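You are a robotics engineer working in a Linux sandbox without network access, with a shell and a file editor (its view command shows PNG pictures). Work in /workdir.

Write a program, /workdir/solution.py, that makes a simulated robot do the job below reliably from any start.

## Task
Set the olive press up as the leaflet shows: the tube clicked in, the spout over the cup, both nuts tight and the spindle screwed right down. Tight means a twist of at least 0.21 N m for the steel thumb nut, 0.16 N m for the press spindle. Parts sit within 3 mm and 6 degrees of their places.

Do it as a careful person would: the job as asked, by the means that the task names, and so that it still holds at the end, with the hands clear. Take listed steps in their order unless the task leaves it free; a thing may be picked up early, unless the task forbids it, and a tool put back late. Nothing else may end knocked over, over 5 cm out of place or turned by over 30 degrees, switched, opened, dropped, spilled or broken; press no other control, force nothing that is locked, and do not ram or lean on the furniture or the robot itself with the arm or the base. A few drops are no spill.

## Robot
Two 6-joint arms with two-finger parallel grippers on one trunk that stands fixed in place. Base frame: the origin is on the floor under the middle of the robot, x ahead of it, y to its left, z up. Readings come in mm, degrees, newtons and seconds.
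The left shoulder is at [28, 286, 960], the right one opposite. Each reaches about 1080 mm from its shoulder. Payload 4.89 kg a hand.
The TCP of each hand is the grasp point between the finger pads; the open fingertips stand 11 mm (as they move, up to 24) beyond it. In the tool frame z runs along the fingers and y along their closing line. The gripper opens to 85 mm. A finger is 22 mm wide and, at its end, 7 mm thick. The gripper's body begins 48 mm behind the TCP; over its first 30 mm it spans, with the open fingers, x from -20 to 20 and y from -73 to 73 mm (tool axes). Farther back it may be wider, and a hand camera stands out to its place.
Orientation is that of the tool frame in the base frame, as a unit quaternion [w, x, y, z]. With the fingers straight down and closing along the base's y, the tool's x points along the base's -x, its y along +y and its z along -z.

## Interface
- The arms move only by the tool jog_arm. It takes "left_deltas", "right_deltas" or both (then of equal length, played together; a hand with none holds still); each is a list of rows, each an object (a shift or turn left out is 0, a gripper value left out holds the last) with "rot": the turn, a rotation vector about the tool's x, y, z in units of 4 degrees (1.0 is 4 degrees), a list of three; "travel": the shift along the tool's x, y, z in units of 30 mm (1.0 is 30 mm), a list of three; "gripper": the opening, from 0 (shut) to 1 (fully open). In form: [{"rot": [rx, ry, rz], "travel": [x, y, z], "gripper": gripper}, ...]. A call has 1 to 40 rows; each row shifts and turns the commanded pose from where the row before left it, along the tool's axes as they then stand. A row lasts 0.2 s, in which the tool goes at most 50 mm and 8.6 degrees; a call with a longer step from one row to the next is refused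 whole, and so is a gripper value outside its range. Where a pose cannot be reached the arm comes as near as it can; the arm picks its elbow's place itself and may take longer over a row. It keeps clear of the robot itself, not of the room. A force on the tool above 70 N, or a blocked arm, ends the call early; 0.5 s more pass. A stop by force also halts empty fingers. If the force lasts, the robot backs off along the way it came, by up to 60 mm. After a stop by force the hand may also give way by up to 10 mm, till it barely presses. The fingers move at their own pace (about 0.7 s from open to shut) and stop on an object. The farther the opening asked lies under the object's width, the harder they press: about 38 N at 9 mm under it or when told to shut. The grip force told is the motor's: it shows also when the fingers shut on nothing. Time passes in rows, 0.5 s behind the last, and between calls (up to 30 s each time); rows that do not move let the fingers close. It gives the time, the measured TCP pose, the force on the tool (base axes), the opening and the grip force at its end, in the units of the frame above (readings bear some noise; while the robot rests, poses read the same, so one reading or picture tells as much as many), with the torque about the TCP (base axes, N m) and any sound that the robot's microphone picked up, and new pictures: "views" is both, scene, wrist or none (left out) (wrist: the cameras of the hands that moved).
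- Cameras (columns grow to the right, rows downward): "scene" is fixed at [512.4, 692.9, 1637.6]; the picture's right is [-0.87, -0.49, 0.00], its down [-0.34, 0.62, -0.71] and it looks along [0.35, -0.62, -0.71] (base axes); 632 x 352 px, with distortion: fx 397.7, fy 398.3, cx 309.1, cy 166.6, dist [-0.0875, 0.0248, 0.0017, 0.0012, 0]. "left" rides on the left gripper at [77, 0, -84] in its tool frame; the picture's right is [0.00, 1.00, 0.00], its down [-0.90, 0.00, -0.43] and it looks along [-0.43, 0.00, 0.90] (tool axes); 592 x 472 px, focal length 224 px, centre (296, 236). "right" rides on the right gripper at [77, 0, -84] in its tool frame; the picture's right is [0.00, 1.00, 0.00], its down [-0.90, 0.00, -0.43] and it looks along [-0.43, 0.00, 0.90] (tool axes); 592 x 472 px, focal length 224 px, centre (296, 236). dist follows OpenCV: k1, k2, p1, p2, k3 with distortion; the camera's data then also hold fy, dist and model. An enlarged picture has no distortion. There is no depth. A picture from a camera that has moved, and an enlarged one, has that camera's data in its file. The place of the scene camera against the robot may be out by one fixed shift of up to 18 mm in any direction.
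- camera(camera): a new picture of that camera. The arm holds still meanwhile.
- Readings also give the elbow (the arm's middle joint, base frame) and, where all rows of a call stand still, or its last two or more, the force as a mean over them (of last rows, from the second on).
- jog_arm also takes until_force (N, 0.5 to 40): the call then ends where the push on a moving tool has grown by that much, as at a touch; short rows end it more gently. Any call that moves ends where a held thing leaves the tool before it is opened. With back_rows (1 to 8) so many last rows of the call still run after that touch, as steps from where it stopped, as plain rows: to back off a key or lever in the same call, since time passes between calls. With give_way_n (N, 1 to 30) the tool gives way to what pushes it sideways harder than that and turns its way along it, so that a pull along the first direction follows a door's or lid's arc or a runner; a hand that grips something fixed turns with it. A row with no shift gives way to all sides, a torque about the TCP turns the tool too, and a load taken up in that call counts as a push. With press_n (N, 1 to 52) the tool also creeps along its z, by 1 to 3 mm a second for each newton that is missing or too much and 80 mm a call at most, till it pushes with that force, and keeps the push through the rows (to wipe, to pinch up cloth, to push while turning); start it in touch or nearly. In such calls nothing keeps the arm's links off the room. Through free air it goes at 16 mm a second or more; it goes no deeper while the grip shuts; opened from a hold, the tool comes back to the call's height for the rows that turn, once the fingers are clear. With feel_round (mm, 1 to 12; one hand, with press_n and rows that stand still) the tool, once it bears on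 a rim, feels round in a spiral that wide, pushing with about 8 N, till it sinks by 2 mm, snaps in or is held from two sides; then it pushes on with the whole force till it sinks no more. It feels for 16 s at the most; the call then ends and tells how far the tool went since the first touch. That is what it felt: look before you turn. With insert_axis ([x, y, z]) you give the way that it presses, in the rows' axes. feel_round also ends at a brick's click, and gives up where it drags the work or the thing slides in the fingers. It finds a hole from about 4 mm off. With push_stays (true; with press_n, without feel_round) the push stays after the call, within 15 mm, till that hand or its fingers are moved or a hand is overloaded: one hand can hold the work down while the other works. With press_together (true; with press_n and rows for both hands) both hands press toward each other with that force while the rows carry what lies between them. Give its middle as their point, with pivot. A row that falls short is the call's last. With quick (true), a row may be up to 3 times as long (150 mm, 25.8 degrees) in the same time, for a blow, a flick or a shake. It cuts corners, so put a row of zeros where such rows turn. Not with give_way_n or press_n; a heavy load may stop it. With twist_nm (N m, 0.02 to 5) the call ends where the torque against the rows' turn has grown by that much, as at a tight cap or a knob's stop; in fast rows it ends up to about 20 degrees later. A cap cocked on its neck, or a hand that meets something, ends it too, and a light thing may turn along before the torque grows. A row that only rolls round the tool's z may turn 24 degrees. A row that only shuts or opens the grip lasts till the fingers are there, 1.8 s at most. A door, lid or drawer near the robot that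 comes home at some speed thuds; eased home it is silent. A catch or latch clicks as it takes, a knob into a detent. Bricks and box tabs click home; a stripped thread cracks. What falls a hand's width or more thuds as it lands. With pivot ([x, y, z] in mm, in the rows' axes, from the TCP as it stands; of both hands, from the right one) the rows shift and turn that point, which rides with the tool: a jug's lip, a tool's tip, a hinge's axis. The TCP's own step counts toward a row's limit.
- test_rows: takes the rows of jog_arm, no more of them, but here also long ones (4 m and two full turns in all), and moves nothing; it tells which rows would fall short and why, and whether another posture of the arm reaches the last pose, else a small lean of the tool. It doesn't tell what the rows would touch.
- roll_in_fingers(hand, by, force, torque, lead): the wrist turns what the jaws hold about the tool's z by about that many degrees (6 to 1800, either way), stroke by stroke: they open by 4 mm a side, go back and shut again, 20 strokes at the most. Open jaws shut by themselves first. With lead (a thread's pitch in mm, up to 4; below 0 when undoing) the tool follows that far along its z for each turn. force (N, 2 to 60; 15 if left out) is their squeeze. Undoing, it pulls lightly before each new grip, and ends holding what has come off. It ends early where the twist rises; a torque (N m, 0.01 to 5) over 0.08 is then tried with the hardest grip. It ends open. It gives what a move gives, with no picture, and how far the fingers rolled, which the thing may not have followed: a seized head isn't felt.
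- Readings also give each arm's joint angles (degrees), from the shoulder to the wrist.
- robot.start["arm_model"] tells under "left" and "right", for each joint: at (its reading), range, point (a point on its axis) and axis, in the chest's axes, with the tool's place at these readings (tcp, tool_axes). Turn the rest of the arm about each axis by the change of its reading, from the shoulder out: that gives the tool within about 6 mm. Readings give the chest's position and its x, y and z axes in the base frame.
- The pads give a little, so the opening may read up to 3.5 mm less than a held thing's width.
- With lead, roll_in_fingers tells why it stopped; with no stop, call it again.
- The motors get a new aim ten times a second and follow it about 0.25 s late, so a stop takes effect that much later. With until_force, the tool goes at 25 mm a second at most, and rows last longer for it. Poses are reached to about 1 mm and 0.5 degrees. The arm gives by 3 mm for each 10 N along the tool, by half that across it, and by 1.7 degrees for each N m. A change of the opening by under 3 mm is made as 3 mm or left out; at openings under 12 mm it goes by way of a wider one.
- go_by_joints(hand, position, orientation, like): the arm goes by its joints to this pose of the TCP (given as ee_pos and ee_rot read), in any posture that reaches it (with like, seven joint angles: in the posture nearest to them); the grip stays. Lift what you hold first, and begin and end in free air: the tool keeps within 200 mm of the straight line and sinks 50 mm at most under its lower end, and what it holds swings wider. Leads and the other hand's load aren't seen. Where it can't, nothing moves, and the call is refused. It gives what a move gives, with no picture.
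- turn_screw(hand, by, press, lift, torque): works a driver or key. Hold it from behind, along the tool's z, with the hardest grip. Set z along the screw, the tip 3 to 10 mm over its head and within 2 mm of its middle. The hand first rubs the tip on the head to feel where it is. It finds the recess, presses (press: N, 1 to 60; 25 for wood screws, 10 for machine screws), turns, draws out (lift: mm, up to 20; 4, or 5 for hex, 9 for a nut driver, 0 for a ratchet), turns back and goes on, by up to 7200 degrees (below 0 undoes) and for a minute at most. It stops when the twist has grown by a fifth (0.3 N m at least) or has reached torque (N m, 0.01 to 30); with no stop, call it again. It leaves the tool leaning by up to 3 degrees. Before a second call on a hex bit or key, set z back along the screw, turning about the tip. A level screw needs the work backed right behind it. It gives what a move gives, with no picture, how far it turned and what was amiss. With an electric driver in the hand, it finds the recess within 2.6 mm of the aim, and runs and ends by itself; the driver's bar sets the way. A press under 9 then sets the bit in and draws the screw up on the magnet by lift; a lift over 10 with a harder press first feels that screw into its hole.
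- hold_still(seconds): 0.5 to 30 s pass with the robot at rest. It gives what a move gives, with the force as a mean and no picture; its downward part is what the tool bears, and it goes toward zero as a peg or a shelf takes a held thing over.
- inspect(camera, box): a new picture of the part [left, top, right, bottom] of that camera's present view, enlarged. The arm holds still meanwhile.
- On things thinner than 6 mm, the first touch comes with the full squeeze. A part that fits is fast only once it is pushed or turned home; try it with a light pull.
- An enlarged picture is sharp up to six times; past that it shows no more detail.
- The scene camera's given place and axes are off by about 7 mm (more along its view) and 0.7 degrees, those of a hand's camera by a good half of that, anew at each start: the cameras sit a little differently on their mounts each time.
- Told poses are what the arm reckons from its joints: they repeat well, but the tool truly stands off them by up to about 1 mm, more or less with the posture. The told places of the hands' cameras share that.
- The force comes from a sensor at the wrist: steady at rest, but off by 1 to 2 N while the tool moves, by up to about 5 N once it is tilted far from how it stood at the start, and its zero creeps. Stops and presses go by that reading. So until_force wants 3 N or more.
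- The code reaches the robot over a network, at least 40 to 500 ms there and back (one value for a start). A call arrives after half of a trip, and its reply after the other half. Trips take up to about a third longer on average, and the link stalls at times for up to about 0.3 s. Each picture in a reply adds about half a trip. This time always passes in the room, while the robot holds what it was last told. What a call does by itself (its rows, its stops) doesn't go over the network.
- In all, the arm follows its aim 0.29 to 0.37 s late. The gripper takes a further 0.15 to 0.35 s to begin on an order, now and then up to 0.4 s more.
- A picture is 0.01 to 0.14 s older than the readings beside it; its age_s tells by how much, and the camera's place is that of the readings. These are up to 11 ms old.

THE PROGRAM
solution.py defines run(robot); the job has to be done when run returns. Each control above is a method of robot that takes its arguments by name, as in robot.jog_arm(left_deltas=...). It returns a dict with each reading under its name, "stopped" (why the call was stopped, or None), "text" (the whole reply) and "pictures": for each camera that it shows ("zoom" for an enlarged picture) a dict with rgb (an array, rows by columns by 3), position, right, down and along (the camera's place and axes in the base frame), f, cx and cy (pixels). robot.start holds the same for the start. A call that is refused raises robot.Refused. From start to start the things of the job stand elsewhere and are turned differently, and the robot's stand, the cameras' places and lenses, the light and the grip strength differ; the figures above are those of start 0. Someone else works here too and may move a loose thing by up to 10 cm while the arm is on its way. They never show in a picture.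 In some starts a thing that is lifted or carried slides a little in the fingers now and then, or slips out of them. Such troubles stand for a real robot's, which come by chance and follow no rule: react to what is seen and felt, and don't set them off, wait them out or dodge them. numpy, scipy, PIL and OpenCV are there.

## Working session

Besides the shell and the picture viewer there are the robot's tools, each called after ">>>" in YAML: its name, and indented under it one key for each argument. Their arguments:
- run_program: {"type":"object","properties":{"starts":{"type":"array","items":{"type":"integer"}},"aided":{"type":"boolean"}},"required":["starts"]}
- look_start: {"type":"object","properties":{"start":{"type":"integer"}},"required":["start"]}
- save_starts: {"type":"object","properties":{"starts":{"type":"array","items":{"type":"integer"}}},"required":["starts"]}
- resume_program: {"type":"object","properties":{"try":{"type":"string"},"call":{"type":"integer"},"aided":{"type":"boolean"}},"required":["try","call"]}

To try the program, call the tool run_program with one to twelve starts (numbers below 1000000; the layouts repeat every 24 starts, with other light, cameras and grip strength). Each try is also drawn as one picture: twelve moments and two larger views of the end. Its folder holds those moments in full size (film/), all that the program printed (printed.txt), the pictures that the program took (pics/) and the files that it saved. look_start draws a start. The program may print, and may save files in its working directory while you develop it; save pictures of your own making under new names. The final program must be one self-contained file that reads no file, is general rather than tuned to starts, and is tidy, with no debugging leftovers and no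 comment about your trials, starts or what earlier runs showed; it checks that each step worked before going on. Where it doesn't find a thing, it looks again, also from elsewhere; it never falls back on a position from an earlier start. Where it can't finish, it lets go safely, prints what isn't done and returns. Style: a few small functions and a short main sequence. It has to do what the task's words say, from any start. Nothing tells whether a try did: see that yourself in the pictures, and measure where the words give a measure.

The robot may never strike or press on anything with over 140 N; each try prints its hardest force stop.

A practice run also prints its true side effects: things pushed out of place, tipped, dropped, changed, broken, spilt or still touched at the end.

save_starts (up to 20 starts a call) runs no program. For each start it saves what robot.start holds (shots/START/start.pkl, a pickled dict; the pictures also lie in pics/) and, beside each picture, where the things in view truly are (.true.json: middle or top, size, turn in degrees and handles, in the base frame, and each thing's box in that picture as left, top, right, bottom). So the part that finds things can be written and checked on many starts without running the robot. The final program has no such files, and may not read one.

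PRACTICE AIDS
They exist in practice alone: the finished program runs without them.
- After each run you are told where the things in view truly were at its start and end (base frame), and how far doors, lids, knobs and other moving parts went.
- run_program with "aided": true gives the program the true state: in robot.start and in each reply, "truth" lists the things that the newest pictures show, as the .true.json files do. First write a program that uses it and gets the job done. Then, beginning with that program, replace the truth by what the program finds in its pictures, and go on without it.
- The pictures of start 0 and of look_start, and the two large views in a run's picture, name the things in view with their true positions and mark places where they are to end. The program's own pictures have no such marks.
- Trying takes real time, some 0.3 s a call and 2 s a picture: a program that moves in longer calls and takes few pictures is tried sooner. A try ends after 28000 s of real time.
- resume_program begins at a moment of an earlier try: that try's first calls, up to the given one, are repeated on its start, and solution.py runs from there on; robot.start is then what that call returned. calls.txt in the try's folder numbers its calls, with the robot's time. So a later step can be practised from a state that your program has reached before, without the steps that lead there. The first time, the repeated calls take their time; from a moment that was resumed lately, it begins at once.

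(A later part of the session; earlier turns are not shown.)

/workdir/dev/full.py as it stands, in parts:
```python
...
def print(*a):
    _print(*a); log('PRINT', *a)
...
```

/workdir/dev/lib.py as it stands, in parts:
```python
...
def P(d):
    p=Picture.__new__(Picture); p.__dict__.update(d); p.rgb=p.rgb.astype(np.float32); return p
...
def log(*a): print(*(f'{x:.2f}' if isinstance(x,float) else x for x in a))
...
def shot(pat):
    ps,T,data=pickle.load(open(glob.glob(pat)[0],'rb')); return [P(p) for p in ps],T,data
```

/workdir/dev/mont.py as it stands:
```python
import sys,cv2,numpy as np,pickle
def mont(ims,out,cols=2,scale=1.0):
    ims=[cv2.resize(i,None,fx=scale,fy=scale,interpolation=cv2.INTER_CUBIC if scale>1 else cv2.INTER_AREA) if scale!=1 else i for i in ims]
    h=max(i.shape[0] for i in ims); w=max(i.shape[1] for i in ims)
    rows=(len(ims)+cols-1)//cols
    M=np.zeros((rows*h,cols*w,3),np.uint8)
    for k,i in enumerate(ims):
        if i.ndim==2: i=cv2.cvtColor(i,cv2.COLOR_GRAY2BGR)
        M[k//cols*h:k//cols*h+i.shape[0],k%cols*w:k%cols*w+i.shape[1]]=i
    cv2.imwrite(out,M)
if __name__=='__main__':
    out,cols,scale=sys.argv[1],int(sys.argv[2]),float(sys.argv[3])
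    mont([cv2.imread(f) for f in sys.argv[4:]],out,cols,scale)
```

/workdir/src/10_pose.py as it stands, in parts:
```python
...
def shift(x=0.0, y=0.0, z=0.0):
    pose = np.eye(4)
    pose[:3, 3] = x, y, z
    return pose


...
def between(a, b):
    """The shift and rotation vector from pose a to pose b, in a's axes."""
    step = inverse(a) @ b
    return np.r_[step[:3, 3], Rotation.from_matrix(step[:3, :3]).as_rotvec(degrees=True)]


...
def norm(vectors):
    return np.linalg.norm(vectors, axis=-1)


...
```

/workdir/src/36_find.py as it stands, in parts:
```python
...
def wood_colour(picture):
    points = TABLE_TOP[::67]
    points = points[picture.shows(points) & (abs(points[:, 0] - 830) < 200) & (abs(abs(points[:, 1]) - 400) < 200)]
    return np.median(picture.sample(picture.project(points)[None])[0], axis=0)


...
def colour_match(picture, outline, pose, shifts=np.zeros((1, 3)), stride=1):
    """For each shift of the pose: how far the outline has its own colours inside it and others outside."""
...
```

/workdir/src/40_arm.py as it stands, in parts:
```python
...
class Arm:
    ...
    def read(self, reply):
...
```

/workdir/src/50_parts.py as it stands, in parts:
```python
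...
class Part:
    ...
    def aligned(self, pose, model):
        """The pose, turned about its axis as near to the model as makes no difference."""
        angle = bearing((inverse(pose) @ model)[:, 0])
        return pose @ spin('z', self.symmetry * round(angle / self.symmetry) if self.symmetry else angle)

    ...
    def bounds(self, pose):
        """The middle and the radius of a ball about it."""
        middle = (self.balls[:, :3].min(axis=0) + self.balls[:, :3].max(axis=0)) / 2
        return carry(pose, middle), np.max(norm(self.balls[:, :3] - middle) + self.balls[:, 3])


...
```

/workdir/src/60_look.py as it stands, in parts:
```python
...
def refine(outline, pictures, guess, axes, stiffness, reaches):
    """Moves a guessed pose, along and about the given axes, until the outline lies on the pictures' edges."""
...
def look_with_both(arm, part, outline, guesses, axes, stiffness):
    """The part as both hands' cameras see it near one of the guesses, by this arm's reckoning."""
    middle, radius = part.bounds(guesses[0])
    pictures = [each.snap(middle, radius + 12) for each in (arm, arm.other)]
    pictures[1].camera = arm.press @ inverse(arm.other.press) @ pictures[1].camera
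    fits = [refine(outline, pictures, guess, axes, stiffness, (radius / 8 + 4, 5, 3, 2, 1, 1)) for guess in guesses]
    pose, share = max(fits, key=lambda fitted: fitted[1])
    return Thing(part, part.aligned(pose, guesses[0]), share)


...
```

```bash
cd /workdir; cat dev/harness.py dev/full.py dev/res.py dev/lib.py dev/m1.py
```

```text
import pickle, os, time
np.set_printoptions(suppress=True, precision=2, linewidth=200)
_LOG = open('log.txt', 'w')
_ST = dict(calls=0, clock=0, n=0, truth=None)
def log(*a):
    _LOG.write(f"[{_ST['calls']} {_ST['clock']:.0f}s] " + ' '.join(f'{x:.2f}' if isinstance(x, float) else str(x) for x in a) + '\n'); _LOG.flush()
class Wrap:
    def __init__(s, robot): s._r = robot; s.start = _ST['start'] = robot.start; s.Refused = robot.Refused
    def __getattr__(s, k):
        f = getattr(s._r, k)
        def g(**kw):
            _ST['calls'] += 1
            r = f(**kw)
            _ST['clock'] = r.get('clock', _ST['clock'])
            if r.get('truth'): _ST['truth'] = r['truth']
            for l in r.get('text', '').split('\n'):
                if l and not l.startswith(('clock', 'left_', 'right_', 'chest')) and k != 'inspect' and 'as much as was asked' not in l and 'joints allow' not in l and 'stops so far' not in l: log('   TEXT', l[:230])
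            if r.get('stopped') and ('as much as was asked' not in r['stopped'] or 'until_force' in kw):
                for h in ('left', 'right'):
                    if h + '_deltas' in kw: log('   at', np.array(r[h + '_ee_pos']), r[h + '_force'], r[h + '_opening'])
            return r
        return g
def _slim(p):
    d = dict(vars(p)); d['rgb'] = d['rgb'].astype(np.uint8); return d
def _shot(tag, pictures, items, data=None):
    _ST['n'] += 1; ims = []
    for pic in pictures:
        im = np.ascontiguousarray(pic.rgb[..., ::-1].astype(np.uint8))
        for outline, pose in items:
            e = outline(carry(inverse(pose), pic.camera[:3, 3])); X = carry(pose, e[:, :3])
            for u, k in zip(pic.project(X), pic.shows(X)):
                cv2.circle(im, tuple(int(round(a * 8)) for a in np.clip(u, -999, 9999)), 8, (0, 255, 0) if k else (255, 0, 255), -1, cv2.LINE_AA, 3)
        cv2.putText(im, f"{_ST['calls']} {tag}", (4, 20), 0, 0.7, (0, 255, 255), 2); ims.append(im)
    name = f"f{_ST['calls']:04d}_{tag.split()[0]}"
    cv2.imwrite(name + '.jpg', np.hstack(ims))
    pickle.dump(([_slim(p) for p in pictures], [T for _, T in items], data), open(name + '.pkl', 'wb'))
_PICS = []
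_snap = Arm.snap
def _snap2(self, *a):
    _PICS.append(_snap(self, *a)); del _PICS[:-4]; return _PICS[-1]
Arm.snap = _snap2
_look_at, _look_round, _both = look_at, look_round, look_with_both
def look_at(arm, part, guess, *a, **k):
    t = _look_at(arm, part, guess, *a, **k); _shot(f'look_{part.name} {t.mark:.2f}', _PICS[-1:], [(part.outline, t.pose)], guess); return t
def look_round(arm, *a):
    _look_round(arm, *a); _shot('round', _PICS[-1:], [(t.part.outline, t.pose) for t in arm.things], arm.press)
def look_with_both(arm, part, outline, guesses, axes, stiffness):
    t = _both(arm, part, outline, guesses, axes, stiffness)
    _shot(f"{'hold' if stiffness is IN_THE_JAWS else 'seat'}_{part.name} {t.mark:.2f}", _PICS[-2:], [(outline, t.pose)], (guesses, axes, arm.press, _ST['truth'])); return t
_find_stray, _examine, _watch = find_stray, examine, watch
def watch(arms):
    _ST['watch'] = _watch(arms); return list(_ST['watch'])
def examine(arm, part, guesses):
    _PICS.clear(); t = _examine(arm, part, guesses)
    if _PICS: _shot(f'examine_{part.name} {t.mark:.2f}', _PICS[-3:], [(part.close_outline, t.pose)], (guesses, arm.press, _ST['truth']))
    return t
def find_stray(arms, part, parts, before, others):
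    n = _ST['calls']; save_state(f'stray{n}', arms, part.name)
    try: return _find_stray(arms, part, parts, before, others)
    finally: pickle.dump(([_slim(p) for p in before], [_slim(p) for p in _ST['watch'] + [A.table_view for A in arms]], _ST['truth']), open(f'f{n:04d}_watch_{part.name}.pkl', 'wb'))
def truth(*names, z=None):
    return sorted({(*map(int, t['centre']), int(t['yaw']), t['tilt']) for t in _ST['truth'] or [] if t['name'].split()[-1] in names and t['name'] != 'spindle block' and (z is None or -6 < t['centre'][2] - z < 120)})
_KEYS = ('load', 'correction', 'aim', 'mount', 'press', 'held', 'pose', 'joints', 'opening', 'wood', 'rest')
def save_state(name, arms, extra=None):
    log('STATE', name)
    arms = sorted(arms, key=lambda A: A.side)
    things = [[(t.part.name, t.pose, t.mark) for t in A.things] for A in arms]
    pickle.dump(dict(calls=_ST['calls'], clock=_ST['clock'], blocks={(k if isinstance(k, str) else (k[0].name, k[1])): v for k, v in arms[0].blocks.items() if isinstance(k, (str, tuple))}, things=things, extra=extra,
                     arms=[{k: getattr(A, k) for k in _KEYS} for A in arms], views=[_slim(A.table_view) for A in arms], start={k: v for k, v in _ST['start'].items() if k != 'truth'}), open(f'state_{name}.pkl', 'wb'))
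def load_state(robot, path):
    st = pickle.load(open(path, 'rb'))
    now = getattr(robot, 'start', None)
    robot.start = _ST['start'] = st['start']
    st['blocks'] = {(k if isinstance(k, str) else (globals()[k[0].upper()], k[1])): v for k, v in st['blocks'].items()}
    L, R = Arm(robot, 'left', st['blocks']), Arm(robot, 'right', st['blocks']); L.other, R.other = R, L
    for A, d, things in zip((L, R), st['arms'], st['things']):
        A.__dict__.update(d); A.things = [Thing(globals()[n.upper()], T, m) for n, T, m in things]
        A.blocks.update({t: t.part.blocks(t.pose) for t in A.things})
        if now and A.side + '_ee_pos' in now:
            was = A.pose; A.read(now)
            if norm(between(was, A.pose)) > 1: log('RESUME DIFFERS', A.side, between(was, A.pose)); A.aim = A.pose
    for A, d in zip((L, R), st.get('views', ())):
        A.table_view = Picture.__new__(Picture); A.table_view.__dict__.update(d); A.table_view.rgb = d['rgb'].astype(np.float32)
    _ST['calls'] = st['calls']
    return L, R, st['extra']
def truth_poses(start):
    import json, glob
    seen = {}
    if not isinstance(start, int): seen = {(t['name'], tuple(t['centre'])): t for t in start}
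    for f in glob.glob(f'/workdir/shots/{start}/pics/*.true.json') if isinstance(start, int) else []:
        for t in json.load(open(f))['things']: seen[(t['name'], tuple(t['centre']))] = t
    out = {}
    for (n, c), t in sorted(seen.items()):
        n = n if n == 'spindle block' else n.split()[-1]
        T = shift(*c) @ spin('z', t['yaw'])
        T = dict(pan=T @ spin('z', 90) @ shift(14.5, 0, -12), beam=T @ spin('z', 90) @ shift(z=-12), tube=T @ spin('y', 90) @ shift(z=-31),
                 spindle=T @ spin('z', -90) @ spin('y', t['tilt']) @ shift(z=-36.5), mat=T @ spin('z', 90) @ spin('y', 90), disc=T @ spin('z', 90) @ spin('y', 90)).get(n, T @ shift(z=740 - c[2]))
        out.setdefault(n, []).append(T)
    return out
def new_cell(robot):
    blocks = {'table': [TABLE_BLOCK], 'unseen': [(*TABLE_BLOCK[:6], 945)], 'rack': []}
    L, R = Arm(robot, 'left', blocks), Arm(robot, 'right', blocks); L.other, R.other = R, L
    return L, R
_run = run
_print = print
def print(*a):
    _print(*a); log('PRINT', *a)
def run(robot):
    import traceback
    try: _run(Wrap(robot)); log('END')
    except Exception: log('FAILED', traceback.format_exc()[-900:]); _print(traceback.format_exc()[-900:])
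def run(robot):
    import traceback
    robot = Wrap(robot)
    L, R, names = load_state(robot, '/workdir/runs/032_start52/state_9block.pkl')
    arms, loose = (R, L), [globals()[n.upper()] for n in names]
    try:
        put(arms, loose, BEAM, shift(z=SHOULDERS))
        log('DONE')
    except Exception: log('FAILED', traceback.format_exc()[-900:])
import glob,pickle,sys,json
sys.path.insert(0,'/workdir/dev')
from mont import mont
exec(''.join(open(f).read() for f in sorted(glob.glob('/workdir/src/*.py'))))
np.set_printoptions(suppress=True,precision=2,linewidth=170)
def P(d):
    p=Picture.__new__(Picture); p.__dict__.update(d); p.rgb=p.rgb.astype(np.float32); return p
def draw(pic,outline,pose,scale=1,im=None,col=(0,255,0),crop=False):
    if im is None: im=cv2.resize(pic.rgb[...,::-1].astype(np.uint8),None,fx=scale,fy=scale,interpolation=cv2.INTER_CUBIC)
    e=outline(carry(inverse(pose),pic.camera[:3,3])); X=carry(pose,e[:,:3]); s=pic.shows(X)
    U=(pic.project(X)+0.5)*scale-0.5
    for u,k in zip(U,s):
        cv2.circle(im,tuple(int(round(a*8)) for a in np.clip(u,-999,9999)),8,col if k else (255,0,255),-1,cv2.LINE_AA,3)
    if crop:
        a=np.maximum(U.min(0)-crop,0).astype(int); b=(U.max(0)+crop).astype(int); im=im[a[1]:b[1],a[0]:b[0]]
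    return im
exec('def truth_poses'+open('/workdir/dev/harness.py').read().split('def truth_poses')[1].split('def new_cell')[0])
def startpic(s,side):
    d=pickle.load(open(f'/workdir/shots/{s}/start.pkl','rb')); p=Picture(d['pictures'][side],np.eye(4),np.empty((0,4))); return p
def log(*a): print(*(f'{x:.2f}' if isinstance(x,float) else x for x in a))
_ST={}
exec('def load_state'+open('/workdir/dev/harness.py').read().split('def load_state')[1].split('def truth_poses')[0])
def state(p): return load_state(type('R',(),{})(),p)
def shot(pat):
    ps,T,data=pickle.load(open(glob.glob(pat)[0],'rb')); return [P(p) for p in ps],T,data
exec(open('/workdir/dev/lib.py').read())
def far(eye,lim=0.25,tint=OLIVE):
    e=silhouette(eye, lathe((55, -4.3), (58, -3), (59.2, 0), (58, 3), (55, 4.3)), tint, 120)
    return e[unit(e[:,:2])@unit(eye[:2])<lim]
for f in sorted(glob.glob('runs/02[89]*/f*seat_mat.pkl')+glob.glob('runs/03*/f*seat_mat.pkl')):
    ps,T,(guesses,axes,press,tr)=shot(f)
    ms=[t for t in tr or [] if t['name'].endswith('mat') and norm(np.array(t['centre'][:2])-press[:2,3])<30]
    top=max(ms,key=lambda t:t['centre'][2])['centre'] if ms else [0,0,0]
    out=[]
    for dz in (-10,0,10):
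        g=shift(z=dz)@guesses[0]
        pose,share=refine(far,ps,g,shift(*g[:3,3]),IN_THE_PRESS,(8,5,3,2,2))
        out.append(f'{pose[:3,3]-top} {share:.2f}')
    print(f[5:22],int(guesses[0][2,3]-top[2]),int(top[2]),' | '.join(out))
```

```bash
cd /workdir; cat > dev/m4.py <<'E'
exec(open('/workdir/dev/lib.py').read())
import time
fs=sorted(glob.glob('runs/02[89]*/f*seat_mat.pkl')+glob.glob('runs/03*/f*seat_mat.pkl'))
print(len(fs))
res={}
for f in fs:
    ps,T,(guesses,axes,press,tr)=shot(f)
    ms=[t for t in tr or [] if t['name'].endswith('mat') and norm(np.array(t['centre'][:2])-press[:2,3])<30]
    if not ms: continue
    top=np.array(max(ms,key=lambda t:t['centre'][2])['centre'])
    g=guesses[0]
    row=[]
    for name,dzs,reaches in (('now',(0,-10,10),(11.5,5,3,2,1,1)),('a',(0,-10,10),(6,4,3,2,1,1)),('b',(0,-10,10,-5,5),(4,3,2,1,1)),('c',(0,-10,10,-5,5),(6,4,3,2,2))):
        fits=[refine(mat_far_side,ps,g@shift(z=dz),axes,IN_THE_PRESS,reaches) for dz in dzs]
        pose,share=max(fits,key=lambda x:x[1])
        e=pose[:3,3]-top; tilt=np.degrees(np.arccos(min(1,abs(pose[2,2]))))
        res.setdefault(name,[]).append((norm(e),tilt,share))
        row.append(f'{e.round(1)} {tilt:.1f} {share:.2f}')
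    print(f[5:22],int(g[2,3]-top[2]),int(top[2]),' | '.join(row),flush=True)
for k,v in res.items():
    v=np.array(v); print(k,(v[:,0]>3.5).sum(),(v[:,1]>4).sum(),np.percentile(v[:,0],[50,90,100]),v[:,2].min())
E
time python3 dev/m4.py > /tmp/m4.txt; tail -75 /tmp/m4.txt | cut -c1-170
```

```text
028_start10/f0365 0 843 [-0.4 -0.4 -0.2] 0.3 0.83 | [-0.3 -0.5 -0.4] 0.4 0.82 | [-0.4 -0.4 -0.4] 0.3 0.84 | [-0.4 -0.5 -0.1] 0.4 0.86
028_start10/f0409 0 853 [-0.3 -0.3 -0.2] 0.4 0.96 | [ 0.2 -0.5  0. ] 0.2 0.93 | [ 0.1 -0.3  0.2] 0.3 0.95 | [ 0.1 -0.6  0. ] 0.5 0.95
028_start13/f0207 0 819 [ 2.1 -0.7 -0.3] 0.2 0.77 | [ 2.1 -0.7 -0.3] 0.2 0.77 | [ 2.1 -0.7 -0.3] 0.2 0.77 | [ 2.  -0.7 -0.3] 0.3 0.78
028_start13/f0251 0 829 [ 5.2 -1.4  9.7] 0.2 0.37 | [ 1.  -1.9 -0.7] 0.1 0.58 | [ 1.  -1.9 -0.7] 0.1 0.57 | [ 1. -2. -1.] 0.1 0.60
028_start13/f0338 0 843 [ 1.6 -1.1 -0.3] 0.2 0.79 | [ 1.7 -1.2 -0.3] 0.2 0.84 | [ 1.7 -1.3 -0.4] 0.2 0.81 | [ 1.6 -1.2 -0.3] 0.3 0.78
028_start13/f0380 0 853 [ 1.7 -1.9  0.1] 0.3 0.94 | [ 1.7 -2.  -0. ] 0.5 0.95 | [ 1.5 -2.  -0.1] 0.4 0.95 | [ 1.5 -2.1  0.1] 0.5 0.95
028_start8/f0208_ 0 819 [ 0.5  0.4 -0.2] 0.1 0.81 | [ 0.5  0.4 -0.2] 0.1 0.82 | [0.6 0.4 0.1] 0.1 0.82 | [ 0.6  0.5 -0.2] 0.2 0.84
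028_start8/f0254_ 0 829 [ 0.1  1.  -0.1] 0.1 0.73 | [ 0.2  0.6 -0.3] 0.1 0.76 | [0.1 0.9 0.1] 0.1 0.75 | [0.2 0.6 0. ] 0.3 0.78
028_start8/f0336_ 0 843 [ 0.2  0.1 -0.1] 0.3 0.93 | [ 0.2  0.1 -0.1] 0.3 0.92 | [ 0.3 -0.   0.1] 0.3 0.94 | [ 0.2 -0.1  0.1] 0.4 0.92
028_start8/f0379_ 0 853 [-0.5  0.1  0.3] 0.2 0.98 | [-0.4 -0.1 -0. ] 0.3 0.98 | [-0.4 -0.1  0.5] 0.3 1.00 | [-0.5 -0.2  0.1] 0.4 0.98
032_start49/f0237 0 819 [-0.6  0.3 -0.2] 0.1 0.74 | [-0.6  0.3 -0.2] 0.1 0.74 | [-0.5  0.1 -0.1] 0.2 0.78 | [-0.5  0.1 -0.1] 0.1 0.76
032_start49/f0281 0 829 [4.8 1.3 9. ] 0.1 0.35 | [-0.6  0.1 -0.4] 0.0 0.68 | [-0.6  0.1 -0.4] 0.0 0.69 | [-0.6  0.1 -0.3] 0.1 0.69
032_start49/f0370 0 843 [-0.6  0.3 -0.2] 0.3 0.91 | [-0.6  0.3 -0.2] 0.3 0.91 | [-0.6  0.3 -0.2] 0.3 0.91 | [-0.7  0.3  0. ] 0.2 0.90
032_start49/f0419 0 853 [-0.7  0.3  0.1] 0.2 0.97 | [-0.7  0.5  0.3] 0.3 0.96 | [-0.7  0.5 -0.1] 0.3 0.94 | [-0.8  0.2  0. ] 0.4 0.97
032_start50/f0221 0 819 [-2.1  0.2 -0.1] 0.1 0.79 | [-2.1  0.1 -0.1] 0.1 0.80 | [-2.   0.  -0.2] 0.1 0.86 | [-2.   0.  -0.1] 0.2 0.80
032_start50/f0265 0 829 [9.3 2.1 4.7] 0.2 0.42 | [-2.3  0.1 -0.3] 0.1 0.74 | [-2.3  0.1 -0.3] 0.1 0.74 | [-2.3  0.1 -0.3] 0.1 0.74
032_start51/f0226 0 819 [0.5 1.2 0.1] 0.2 0.84 | [0.5 1.2 0.1] 0.2 0.84 | [ 0.5  1.  -0.1] 0.1 0.84 | [0.4 1.2 0. ] 0.2 0.81
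032_start51/f0271 0 829 [6.6 1.2 9.3] 0.1 0.35 | [ 0.5  1.4 -0.2] 0.1 0.74 | [ 0.5  1.4 -0.2] 0.1 0.75 | [ 0.5  1.3 -0.1] 0.2 0.71
032_start51/f0367 0 843 [1.3 1.4 0.2] 0.1 0.91 | [1.3 1.4 0.2] 0.1 0.91 | [1.3 1.4 0.2] 0.1 0.91 | [1.3 1.3 0.3] 0.2 0.88
032_start51/f0412 0 853 [0.8 0.8 0. ] 0.2 0.99 | [0.9 0.8 0. ] 0.2 0.99 | [0.7 0.9 0.2] 0.1 0.97 | [0.7 0.9 0.1] 0.3 0.97
032_start52/f0214 0 819 [-0.3 -0.8 -0.7] 0.2 0.79 | [-0.3 -0.8 -0.7] 0.2 0.79 | [-0.4 -0.8 -0.5] 0.1 0.78 | [-0.4 -0.8 -0.6] 0.1 0.81
032_start52/f0264 0 829 [12.8  0.1  3.6] 0.2 0.40 | [-0.3 -0.3 -0.4] 0.1 0.67 | [-0.3 -0.3 -0.5] 0.1 0.69 | [-0.3 -0.2 -0.6] 0.1 0.71
032_start52/f0355 0 843 [ 0.3 -0.2 -0.5] 0.3 0.89 | [ 0.4 -0.1 -0.4] 0.1 0.88 | [ 0.4 -0.2 -0.4] 0.1 0.88 | [ 0.2 -0.1 -0.3] 0.3 0.87
032_start52/f0401 0 853 [ 0.2 -1.2 -0.1] 0.0 0.96 | [ 0.2 -1.2 -0.2] 0.1 0.94 | [ 0.2 -1.2  0. ] 0.1 0.95 | [ 0.1 -0.9 -0.1] 0.3 0.96
032_start53/f0212 0 819 [-2.  -0.7 -0.3] 0.3 0.74 | [-2.  -0.7 -0.3] 0.3 0.74 | [-1.9 -0.7 -0.4] 0.2 0.77 | [-1.9 -0.8 -0.2] 0.3 0.78
032_start53/f0270 -10 829 [7.  2.1 6.3] 0.3 0.39 | [-2.1  0.9 -0.6] 0.0 0.60 | [-2.1  0.9 -0.6] 0.0 0.60 | [-2.   0.8 -0.6] 0.1 0.61
032_start53/f0318 -10 839 [-0.7  0.2  0.1] 0.6 0.66 | [-1.   0.2  0.6] 0.3 0.63 | [-0.8  0.1  0.1] 0.7 0.66 | [-0.9 -0.   0.4] 0.7 0.71
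032_start53/f0635 -20 849 [-1.4  0.5 -0.2] 0.4 0.92 | [-1.3  0.5 -0.2] 0.4 0.93 | [  0.1   2.7 -29.7] 0.0 0.12 | [-1.5  0.4 -0.1] 0.5 0.90
032_start56/f0224 0 819 [ 1.3 -0.6 -0.9] 0.2 0.71 | [ 1.3 -0.6 -0.9] 0.2 0.70 | [ 1.3 -0.6 -1. ] 0.2 0.71 | [ 1.3 -0.7 -1. ] 0.3 0.77
032_start56/f0315 -10 829 [11.3  0.5  5.9] 0.3 0.36 | [ 1.1 -1.  -0.7] 0.1 0.67 | [ 1.2 -1.  -0.6] 0.1 0.69 | [ 1.2 -1.  -0.6] 0.1 0.69
032_start56/f0358 -10 839 [ 1.7 -0.4  0.6] 0.3 0.61 | [ 1.8 -0.6  0.4] 0.5 0.64 | [ 1.9 -0.6  0.4] 0.4 0.61 | [ 1.6 -0.9  0.5] 0.8 0.65
034_start48/f0242 0 819 [ 0.9 -0.7 -0.2] 0.1 0.84 | [ 1.1 -0.6 -0.5] 0.2 0.84 | [ 1.  -0.5 -0.2] 0.2 0.84 | [ 1.  -0.5 -0.4] 0.2 0.84
034_start48/f0290 0 829 [13.7  1.5  3.8] 0.2 0.39 | [ 0.5  0.2 -0.4] 0.1 0.80 | [ 0.5  0.2 -0.4] 0.1 0.79 | [ 0.7 -0.  -0.5] 0.1 0.80
034_start48/f0347 -10 839 [1.7 0.4 0.3] 0.3 0.73 | [ 1.5 -0.1  0.4] 0.4 0.71 | [1.5 0.3 0.5] 0.3 0.70 | [ 1.4 -0.3  0.7] 0.6 0.70
034_start48/f0441 -20 849 [ 0.8  0.2 -0.3] 0.5 0.97 | [ 0.7  0.1 -0.2] 0.4 0.98 | [ 0.8  0.1 -0.2] 0.3 0.99 | [ 0.7 -0.  -0.1] 0.4 0.93
034_start55/f0227 0 819 [ 1.   0.8 -0.2] 0.1 0.76 | [1.1 0.7 0. ] 0.2 0.75 | [1.1 0.6 0.1] 0.2 0.78 | [1.  0.7 0.1] 0.2 0.76
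034_start55/f0278 0 829 [12.6  3.6  4.7] 0.2 0.40 | [ 0.6  1.  -0.2] 0.1 0.54 | [ 0.6  1.  -0.2] 0.1 0.54 | [ 0.6  1.1 -0.6] 0.3 0.54
034_start55/f0368 -10 839 [1.1 1.4 1. ] 0.3 0.60 | [1.2 1.4 1. ] 0.3 0.59 | [1.1 1.4 1. ] 0.3 0.60 | [1.  0.8 0.9] 0.8 0.63
034_start55/f0989 -20 849 [ 0.4  2.1 -0.3] 0.4 0.93 | [ 0.4  1.9 -0.2] 0.4 0.93 | [ 5.2 12.2 -7.8] 0.2 0.32 | [ 0.3  1.6 -0. ] 0.5 0.91
034_start57/f0259 0 819 [ 0.6  1.4 -0.5] 0.1 0.82 | [ 0.6  1.3 -0.5] 0.1 0.85 | [ 0.6  1.2 -0.6] 0.1 0.84 | [ 0.6  1.4 -0.2] 0.1 0.81
034_start57/f0302 0 829 [ 1.1  0.4 -1.1] 0.1 0.74 | [ 1.   0.6 -0.6] 0.1 0.71 | [ 1.   0.6 -0.6] 0.1 0.71 | [ 1.1  0.4 -0.8] 0.1 0.71
034_start57/f0395 0 843 [ 1.   1.2 -0.5] 0.2 0.89 | [ 1.   1.2 -0.5] 0.3 0.88 | [ 1.   1.2 -0.4] 0.1 0.89 | [ 0.9  1.1 -0.2] 0.2 0.88
034_start57/f0517 0 853 [ 1.   1.2 -0.1] 0.1 0.95 | [ 1.2  1.2 -0.1] 0.0 0.94 | [ 1.1  1.3 -0.2] 0.1 0.95 | [0.8 1.3 0.1] 0.1 0.97
034_start58/f0224 0 819 [ 0.7  0.2 -0.4] 0.2 0.85 | [ 0.7  0.2 -0.4] 0.2 0.85 | [ 0.7  0.3 -0.4] 0.2 0.85 | [ 0.6  0.3 -0.3] 0.2 0.85
034_start58/f0307 0 829 [-0.6  0.2 -1.2] 0.1 0.49 | [-0.1  0.1 -0.3] 0.1 0.71 | [-0.1  0.1 -0.4] 0.1 0.69 | [-0.2  0.1 -0.4] 0.2 0.72
034_start58/f0434 0 843 [ 1.  -0.5 -0.2] 0.2 0.85 | [ 1.  -0.5 -0.2] 0.2 0.85 | [ 0.8 -0.2 -0.3] 0.2 0.86 | [ 0.9 -0.5 -0.3] 0.5 0.82
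034_start59/f0226 0 819 [ 2.3 -0.9 -0.3] 0.2 0.80 | [ 2.3 -0.9 -0.3] 0.2 0.81 | [ 2.3 -0.9 -0.3] 0.2 0.82 | [ 2.2 -1.  -0.3] 0.2 0.78
034_start59/f0273 0 829 [6.5 1.5 9.8] 0.2 0.39 | [ 2.2 -0.8  0.1] 0.1 0.62 | [ 2.2 -0.8  0.1] 0.1 0.62 | [ 2.2 -0.8  0.2] 0.3 0.62
034_start59/f0363 -10 839 [ 2.4 -0.6  1.1] 0.4 0.70 | [ 2.3 -0.6  1.1] 0.4 0.69 | [ 2.4 -0.6  1.1] 0.4 0.68 | [ 2.3 -1.3  0.9] 1.0 0.60
034_start60/f0212 0 819 [-0.2 -2.  -0.5] 0.1 0.71 | [-0.2 -2.  -0.5] 0.1 0.72 | [-0.1 -2.2 -0.1] 0.2 0.74 | [-0.2 -1.9 -0.2] 0.0 0.77
034_start60/f0255 0 829 [11.4 -1.3  4.5] 0.2 0.38 | [-0.7 -1.9 -0.5] 0.2 0.61 | [-0.6 -1.9 -0.5] 0.2 0.61 | [-0.7 -1.9 -0.5] 0.2 0.62
034_start60/f0330 -10 839 [ 0.3 -1.9  0.5] 0.5 0.71 | [ 0.4 -1.8  0.3] 0.6 0.70 | [ 0.4 -1.8  0.4] 0.4 0.70 | [ 0.2 -2.   0.5] 0.8 0.67
034_start60/f0389 -20 849 [-0.9 -1.6 -0. ] 0.2 0.94 | [-0.9 -1.5 -0.1] 0.2 0.95 | [  1.2   1.2 -19.7] 0.0 0.18 | [-0.9 -1.4  0.1] 0.2 0.93
034_start62/f0217 0 819 [-1.1 -2.7 -0.9] 0.2 0.81 | [-1.1 -2.7 -0.9] 0.2 0.82 | [-1.2 -2.5 -0.3] 0.1 0.82 | [-1.1 -2.6 -0.3] 0.3 0.83
034_start62/f0266 0 829 [ 3.6 -0.9  9.3] 0.3 0.40 | [-1.2 -2.4 -0.6] 0.1 0.64 | [-1.2 -2.4 -0.6] 0.1 0.65 | [-1.1 -2.4 -0.5] 0.1 0.69
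034_start62/f0361 -10 839 [-0.6 -2.5  0.7] 0.4 0.66 | [-0.7 -2.5  0.7] 0.4 0.66 | [-0.2 -2.9  0.5] 0.6 0.67 | [-0.7 -3.2  0.6] 0.9 0.70
034_start62/f0451 -20 849 [-1.5 -2.9 -0. ] 0.1 0.97 | [-1.5 -2.9 -0.2] 0.2 0.92 | [-1.5 -2.9 -0. ] 0.1 0.95 | [-1.5 -2.9  0. ] 0.1 0.95
034_start63/f0223 0 819 [-0.   1.6 -0.6] 0.2 0.84 | [ 0.1  1.8 -0.2] 0.2 0.82 | [ 0.1  1.8 -0.2] 0.2 0.83 | [ 0.1  1.9 -0.3] 0.4 0.84
034_start63/f0270 0 829 [13.5 -0.4  3.8] 0.2 0.38 | [ 0.6  1.1 -0.6] 0.1 0.76 | [ 0.6  1.1 -0.9] 0.1 0.76 | [ 0.7  1.1 -0.6] 0.1 0.77
034_start63/f0364 -10 839 [0.8 1.4 0.4] 0.5 0.72 | [0.4 1.7 0.8] 0.2 0.73 | [0.4 1.6 0.8] 0.2 0.72 | [0.5 1.4 0.9] 0.4 0.68
034_start65/f0239 0 819 [ 0.4  0.9 -0.6] 0.0 0.80 | [ 0.4  0.9 -0.6] 0.0 0.80 | [ 0.4  1.  -0.7] 0.0 0.78 | [ 0.5  0.9 -0.4] 0.0 0.80
034_start65/f0285 0 829 [4.8 2.6 9.3] 0.2 0.40 | [ 0.1  1.5 -0.7] 0.0 0.68 | [ 0.1  1.5 -0.6] 0.0 0.68 | [ 0.1  1.4 -0.6] 0.0 0.67
034_start65/f0366 -10 839 [0.4 2.2 0.3] 0.4 0.69 | [0.4 2.3 0.3] 0.5 0.71 | [0.3 2.5 0.6] 0.1 0.65 | [0.2 2.4 0.5] 0.6 0.66
034_start68/f0226 0 819 [ 0.4 -1.8 -0. ] 0.1 0.84 | [ 0.4 -1.8 -0. ] 0.1 0.82 | [ 0.4 -1.7 -0.1] 0.2 0.81 | [ 0.4 -1.6 -0.1] 0.2 0.84
034_start68/f0273 0 829 [ 5.3 -3.   9.2] 0.1 0.36 | [ 0.1 -1.4 -0.4] 0.0 0.69 | [ 0.1 -1.4 -0.4] 0.0 0.70 | [ 0.1 -1.3 -0.4] 0.1 0.72
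034_start68/f0366 -10 839 [ 0.5 -1.2  0.4] 0.6 0.70 | [ 0.4 -1.   0.5] 0.5 0.70 | [ 0.7 -0.9  0.6] 0.3 0.70 | [ 0.3 -1.1  0.6] 0.7 0.68
034_start68/f0462 -20 849 [ 0.1 -2.   0. ] 0.3 0.94 | [ 0.2 -1.9  0.2] 0.2 0.95 | [ 0.3 -2.   0.2] 0.2 0.97 | [ 0.1 -1.8  0.3] 0.3 0.94
034_start71/f0224 0 819 [-1.8  0.1 -0.3] 0.1 0.82 | [-1.8  0.  -0.3] 0.1 0.85 | [-1.8  0.  -0.3] 0.1 0.86 | [-1.9 -0.   0.1] 0.3 0.83
034_start71/f0270 0 829 [2.8 0.7 9.9] 0.2 0.38 | [-1.9 -0.5 -0.3] 0.1 0.69 | [-1.9 -0.5 -0.3] 0.1 0.71 | [-1.8 -0.5 -0.2] 0.2 0.71
034_start71/f0347 -10 839 [-1.2  0.2  1. ] 0.5 0.68 | [-1.2  0.3  0.9] 0.5 0.68 | [-1.2  0.4  1. ] 0.5 0.67 | [-1.6  0.   1.2] 0.8 0.68
034_start71/f0443 -20 849 [-1.8 -0.1  0.2] 0.3 0.93 | [-1.6 -0.3  0.2] 0.1 0.93 | [-1.8 -0.4  0.3] 0.4 0.95 | [-1.8 -0.3  0.4] 0.3 0.96
now 18 0 [ 1.82 11.81 14.3 ] 0.3469387755102041
a 0 0 [1.61 2.37 3.26] 0.5360824742268041
b 3 0 [ 1.61  2.64 29.84] 0.12371134020618557
c 0 0 [1.53 2.4  3.29] 0.5416666666666666
real	1m41.151s
user	1m40.890s
sys	0m0.167s
```

```bash
cd /workdir; cat > dev/m5.py <<'E'
exec(open('/workdir/dev/lib.py').read())
import re
PARTS={p.name:p for p in (CUP,PAN,TUBE,MAT,DISC,BLOCK,BEAM,NUT,SPINDLE)}
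kind=sys.argv[1]
fs=sorted(glob.glob(f'runs/03[24]*/f*{kind}_*.pkl'))
print(len(fs))
res={}
for f in fs:
    name=f.split('_')[-1][:-4]; part=PARTS[name]
    if kind=='seat' and name=='mat': continue
    ps,T,(guesses,axes,press,tr)=shot(f)
    outline,stiff=(part.seat_outline,IN_THE_PRESS) if kind=='seat' else (part.close_outline,IN_THE_JAWS)
    radius=part.bounds(guesses[0])[1]
    out=[]
    for reaches in ((radius/8+4,5,3,2,1,1),(6,4,3,2,1,1)):
        fits=[refine(outline,ps,g,axes,stiff,reaches) for g in guesses]
        pose,share=max(fits,key=lambda x:x[1]); out.append((part.aligned(pose,guesses[0]),share))
    d=between(out[0][0],out[1][0])
    res.setdefault(name,[]).append((norm(d[:3]),norm(d[3:]),out[0][1],out[1][1]))
    if norm(d[:3])>1 or norm(d[3:])>2: print(f[5:],between(guesses[0],out[0][0]).round(1),round(out[0][1],2),between(guesses[0],out[1][0]).round(1),round(out[1][1],2),flush=True)
for k,v in res.items():
    v=np.array(v); print(k,len(v),np.percentile(v[:,0],[50,90,100]),np.percentile(v[:,2],[0,10,50]),np.percentile(v[:,3],[0,10,50]))
E
(OMP_NUM_THREADS=1 python3 dev/m5.py seat > /tmp/m5s.txt 2>&1 &) ; time OMP_NUM_THREADS=1 python3 dev/m5.py hold > /tmp/m5h.txt 2>&1; cat /tmp/m5s.txt /tmp/m5h.txt | cut -c1-170
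```

```text
182
cup 18 [0.01 0.02 0.05] [0.89 0.9  0.91] [0.89 0.89 0.91]
pan 18 [0. 0. 0.] [0.87 0.88 0.9 ] [0.87 0.88 0.9 ]
tube 54 [0.   0.   0.03] [0.75 0.8  0.85] [0.75 0.8  0.85]
disc 6 [0.01 0.02 0.02] [0.93 0.93 0.94] [0.93 0.93 0.94]
block 4 [0.01 0.03 0.03] [0.84 0.84 0.84] [0.84 0.84 0.85]
beam 3 [0.01 0.01 0.01] [0.72 0.72 0.76] [0.71 0.72 0.75]
nut 12 [0.   0.   0.01] [0.92 0.92 0.93] [0.92 0.92 0.93]
spindle 6 [0. 0. 0.] [0.7  0.7  0.75] [0.7  0.7  0.75]
225
034_start57/f0420_hold_mat.pkl [ 2.6  7.5  1.3  0.1 -0.1 -0. ] 0.35 [ 2.9  5.9  1.3  0.1 -0.  -0. ] 0.35
034_start57/f0437_hold_mat.pkl [-28.3 -30.5   0.4  -0.6  -0.    0. ] 0.67 [ 5.4 -6.  -0.1 -0.  -0.   0. ] 0.32
cup 18 [0.05 0.21 0.35] [0.75 0.79 0.81] [0.74 0.78 0.81]
pan 18 [0.   0.02 0.05] [0.74 0.77 0.88] [0.74 0.78 0.88]
tube 18 [0.02 0.32 0.66] [0.84 0.87 0.91] [0.85 0.88 0.91]
mat 143 [ 0.07  0.26 41.62] [0.35 0.7  0.8 ] [0.32 0.69 0.8 ]
disc 12 [0.01 0.04 0.1 ] [0.95 0.96 0.97] [0.95 0.95 0.97]
block 4 [0.05 0.07 0.07] [0.85 0.85 0.87] [0.85 0.86 0.87]
beam 3 [0.03 0.1  0.11] [0.78 0.78 0.79] [0.77 0.77 0.79]
nut 6 [0.04 0.2  0.24] [0.82 0.88 0.96] [0.82 0.88 0.96]
spindle 3 [0.01 0.01 0.01] [0.7  0.72 0.8 ] [0.7  0.72 0.8 ]
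real	4m18.987s
user	4m18.153s
sys	0m0.324s
```

```bash
cd /workdir; python3 - <<'E'
import re
p='src/60_look.py'; s=open(p).read()
s=s.replace("fits = [refine(outline, pictures, guess, axes, stiffness, (radius / 8 + 4, 5, 3, 2, 1, 1)) for guess in guesses]",
"fits = [refine(outline, pictures, guess, axes, stiffness, reaches) for guess in guesses\n            for reaches in ((6, 4, 3, 2, 1, 1), (radius / 8 + 4, 5, 3, 2, 1, 1))]")
open(p,'w').write(s)
E
cat > dev/w1.py <<'E'
exec(open('/workdir/dev/lib.py').read())
def feat(a,b):
    r,g,bl=np.log((a+10)/(b+10)); br=(r+g+bl)/3; c=bl-r
    return np.array([br,c-0.45*br,r-g+0.45*c])
for d in sorted(glob.glob('runs/03[24]*')):
    out={'L':[],'R':[]}
    for f in sorted(glob.glob(d+'/f*_round.pkl')):
        ps,T,press=shot(f); p=ps[0]
        side='L' if p.camera[1,3]>press[1,3] else 'R'
        out[side].append(feat(wood_colour(p),p.wood))
    print(d[5:],*(f'{k} {len(v)} {np.median(v,0)} {np.ptp(v,axis=0)}' for k,v in out.items()))
E
python3 dev/w1.py
```

```text
032_start49 L 6 [ 0.02 -0.   -0.  ] [0.18 0.07 0.01] R 10 [ 0.05  0.02 -0.02] [0.23 0.07 0.02]
032_start50 L 28 [ 0.06 -0.04 -0.03] [0.19 0.1  0.05] R 28 [ 0.08 -0.01 -0.03] [0.17 0.05 0.03]
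032_start51 L 5 [ 0.03 -0.   -0.  ] [0.09 0.04 0.  ] R 10 [ 0.21 -0.01 -0.07] [0.3  0.07 0.01]
032_start52 L 11 [ 0.02 -0.   -0.01] [0.11 0.05 0.01] R 7 [0.1  0.05 0.02] [0.12 0.07 0.02]
032_start53 L 28 [ 0.01 -0.01 -0.  ] [0.22 0.1  0.03] R 29 [ 0.21  0.   -0.03] [0.27 0.07 0.08]
032_start56 L 11 [-0.05  0.02 -0.01] [0.11 0.04 0.01] R 12 [-0.03  0.05 -0.02] [0.23 0.08 0.03]
034_start48 L 23 [-0.1   0.01 -0.01] [0.23 0.07 0.01] R 22 [ 0.13 -0.03 -0.03] [0.23 0.07 0.02]
034_start55 L 13 [ 0.    0.01 -0.  ] [0.13 0.08 0.03] R 13 [ 0.03 -0.   -0.02] [0.29 0.09 0.05]
034_start57 L 8 [ 0.01 -0.01 -0.  ] [0.1  0.03 0.01] R 15 [ 0.11  0.03 -0.03] [0.16 0.07 0.02]
034_start58 L 18 [ 0.01 -0.   -0.  ] [0.31 0.07 0.05] R 26 [ 0.17  0.02 -0.04] [0.26 0.17 0.05]
034_start59 L 12 [ 0. -0. -0.] [0.11 0.05 0.01] R 14 [ 0.13  0.04 -0.06] [0.17 0.06 0.02]
034_start60 L 14 [ 0. -0. -0.] [0.18 0.08 0.01] R 17 [ 0.13  0.   -0.05] [0.14 0.09 0.04]
034_start62 L 22 [-0.    0.01 -0.  ] [0.15 0.07 0.02] R 23 [0.11 0.01 0.  ] [0.25 0.09 0.02]
034_start63 L 10 [ 0. -0. -0.] [0.17 0.07 0.01] R 15 [ 0.18 -0.   -0.04] [0.17 0.09 0.02]
034_start65 L 10 [-0.03  0.01  0.  ] [0.12 0.05 0.01] R 10 [ 0.05  0.05 -0.01] [0.12 0.07 0.03]
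034_start67 L 25 [-0.03 -0.    0.  ] [0.36 0.13 0.05] R 22 [ 0.03 -0.11 -0.09] [0.3  0.07 0.05]
034_start68 L 22 [-0.06  0.01 -0.  ] [0.23 0.09 0.02] R 23 [ 0.1  -0.   -0.04] [0.18 0.11 0.03]
034_start71 L 22 [-0.07  0.01  0.  ] [0.15 0.07 0.01] R 22 [ 0.15  0.05 -0.01] [0.17 0.1  0.02]
```

```bash
cd /workdir; cat > dev/w2.py <<'E'
exec(open('/workdir/dev/lib.py').read())
def feat(a,b):
    r,g,bl=np.log((a+10)/(b+10)); br=(r+g+bl)/3; c=bl-r
    return np.array([br,c-0.45*br,r-g+0.45*c])
PARTS={p.name:p for p in (CUP,PAN,TUBE,MAT,DISC,BLOCK,BEAM,NUT,SPINDLE)}
res={}
for d in sorted(glob.glob('runs/03[24]*')):
    last={}
    for f in sorted(glob.glob(d+'/f*_round.pkl')+glob.glob(d+'/f*_look_*.pkl')):
        ps,T,data=shot(f); p=ps[0]; key=tuple(p.wood)
        if 'round' in f: last[key]=wood_colour(p); continue
        if key not in last: continue
        part=PARTS[f.split('_')[-1][:-4]]
        near='near' if norm(p.camera[:3,3]-T[0][:3,3])<330 else 'far'
        m0=colour_match(p,part.outline,T[0])[0]
        q=P(dict(vars(p))); q.wood=last[key]
        m1=colour_match(q,part.outline,T[0])[0]
        res.setdefault((part.name,near),[]).append((m0,m1,f))
for k,v in sorted(res.items()):
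    a=np.array([x[:2] for x in v]); print(k,len(v),np.percentile(a[:,0],[0,10,50]),np.percentile(a[:,1],[0,10,50]),v[a[:,1].argmin()][2])
E
python3 dev/w2.py
```

```text
('beam', 'far') 11 [0.83 0.99 1.  ] [0.83 0.99 1.  ] runs/032_start49/f0467_look_beam.pkl
('beam', 'near') 6 [0.   0.4  0.87] [0.   0.41 0.86] runs/034_start57/f0575_look_beam.pkl
('block', 'far') 4 [0.86 0.89 0.95] [0.82 0.83 0.9 ] runs/032_start49/f0426_look_block.pkl
('block', 'near') 4 [0.96 0.96 0.98] [0.95 0.95 0.97] runs/032_start49/f0430_look_block.pkl
('cup', 'far') 20 [0.74 0.77 0.8 ] [0.74 0.76 0.8 ] runs/034_start58/f0043_look_cup.pkl
('cup', 'near') 20 [-0.06  0.8   0.84] [-0.07  0.8   0.84] runs/032_start49/f0047_look_cup.pkl
('disc', 'far') 7 [0.44 0.52 0.63] [0.49 0.53 0.63] runs/032_start49/f0288_look_disc.pkl
('disc', 'near') 7 [0.34 0.35 0.45] [0.31 0.34 0.46] runs/032_start51/f0284_look_disc.pkl
('mat', 'far') 96 [0.26 0.48 0.95] [0.   0.   0.94] runs/034_start67/f0206_look_mat.pkl
('mat', 'near') 72 [0.01 0.75 0.98] [0.   0.73 1.  ] runs/034_start60/f0527_look_mat.pkl
('nut', 'far') 6 [0.93 0.96 1.  ] [0.57 0.77 0.99] runs/032_start51/f0516_look_nut.pkl
('nut', 'near') 6 [0.99 0.99 1.  ] [1. 1. 1.] runs/032_start49/f0523_look_nut.pkl
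('pan', 'far') 18 [0.65 0.79 0.98] [0.56 0.71 0.97] runs/034_start57/f0084_look_pan.pkl
('pan', 'near') 18 [0.57 0.64 0.79] [0.49 0.62 0.8 ] runs/034_start63/f0084_look_pan.pkl
('spindle', 'far') 6 [0.69 0.72 0.76] [0.64 0.65 0.68] runs/034_start57/f0925_look_spindle.pkl
('spindle', 'near') 6 [0.61 0.62 0.68] [0.53 0.56 0.64] runs/032_start49/f0790_look_spindle.pkl
('tube', 'far') 18 [0.52 0.6  0.74] [0.53 0.6  0.71] runs/034_start62/f0119_look_tube.pkl
('tube', 'near') 18 [0.48 0.51 0.59] [0.49 0.52 0.58] runs/032_start52/f0115_look_tube.pkl
```

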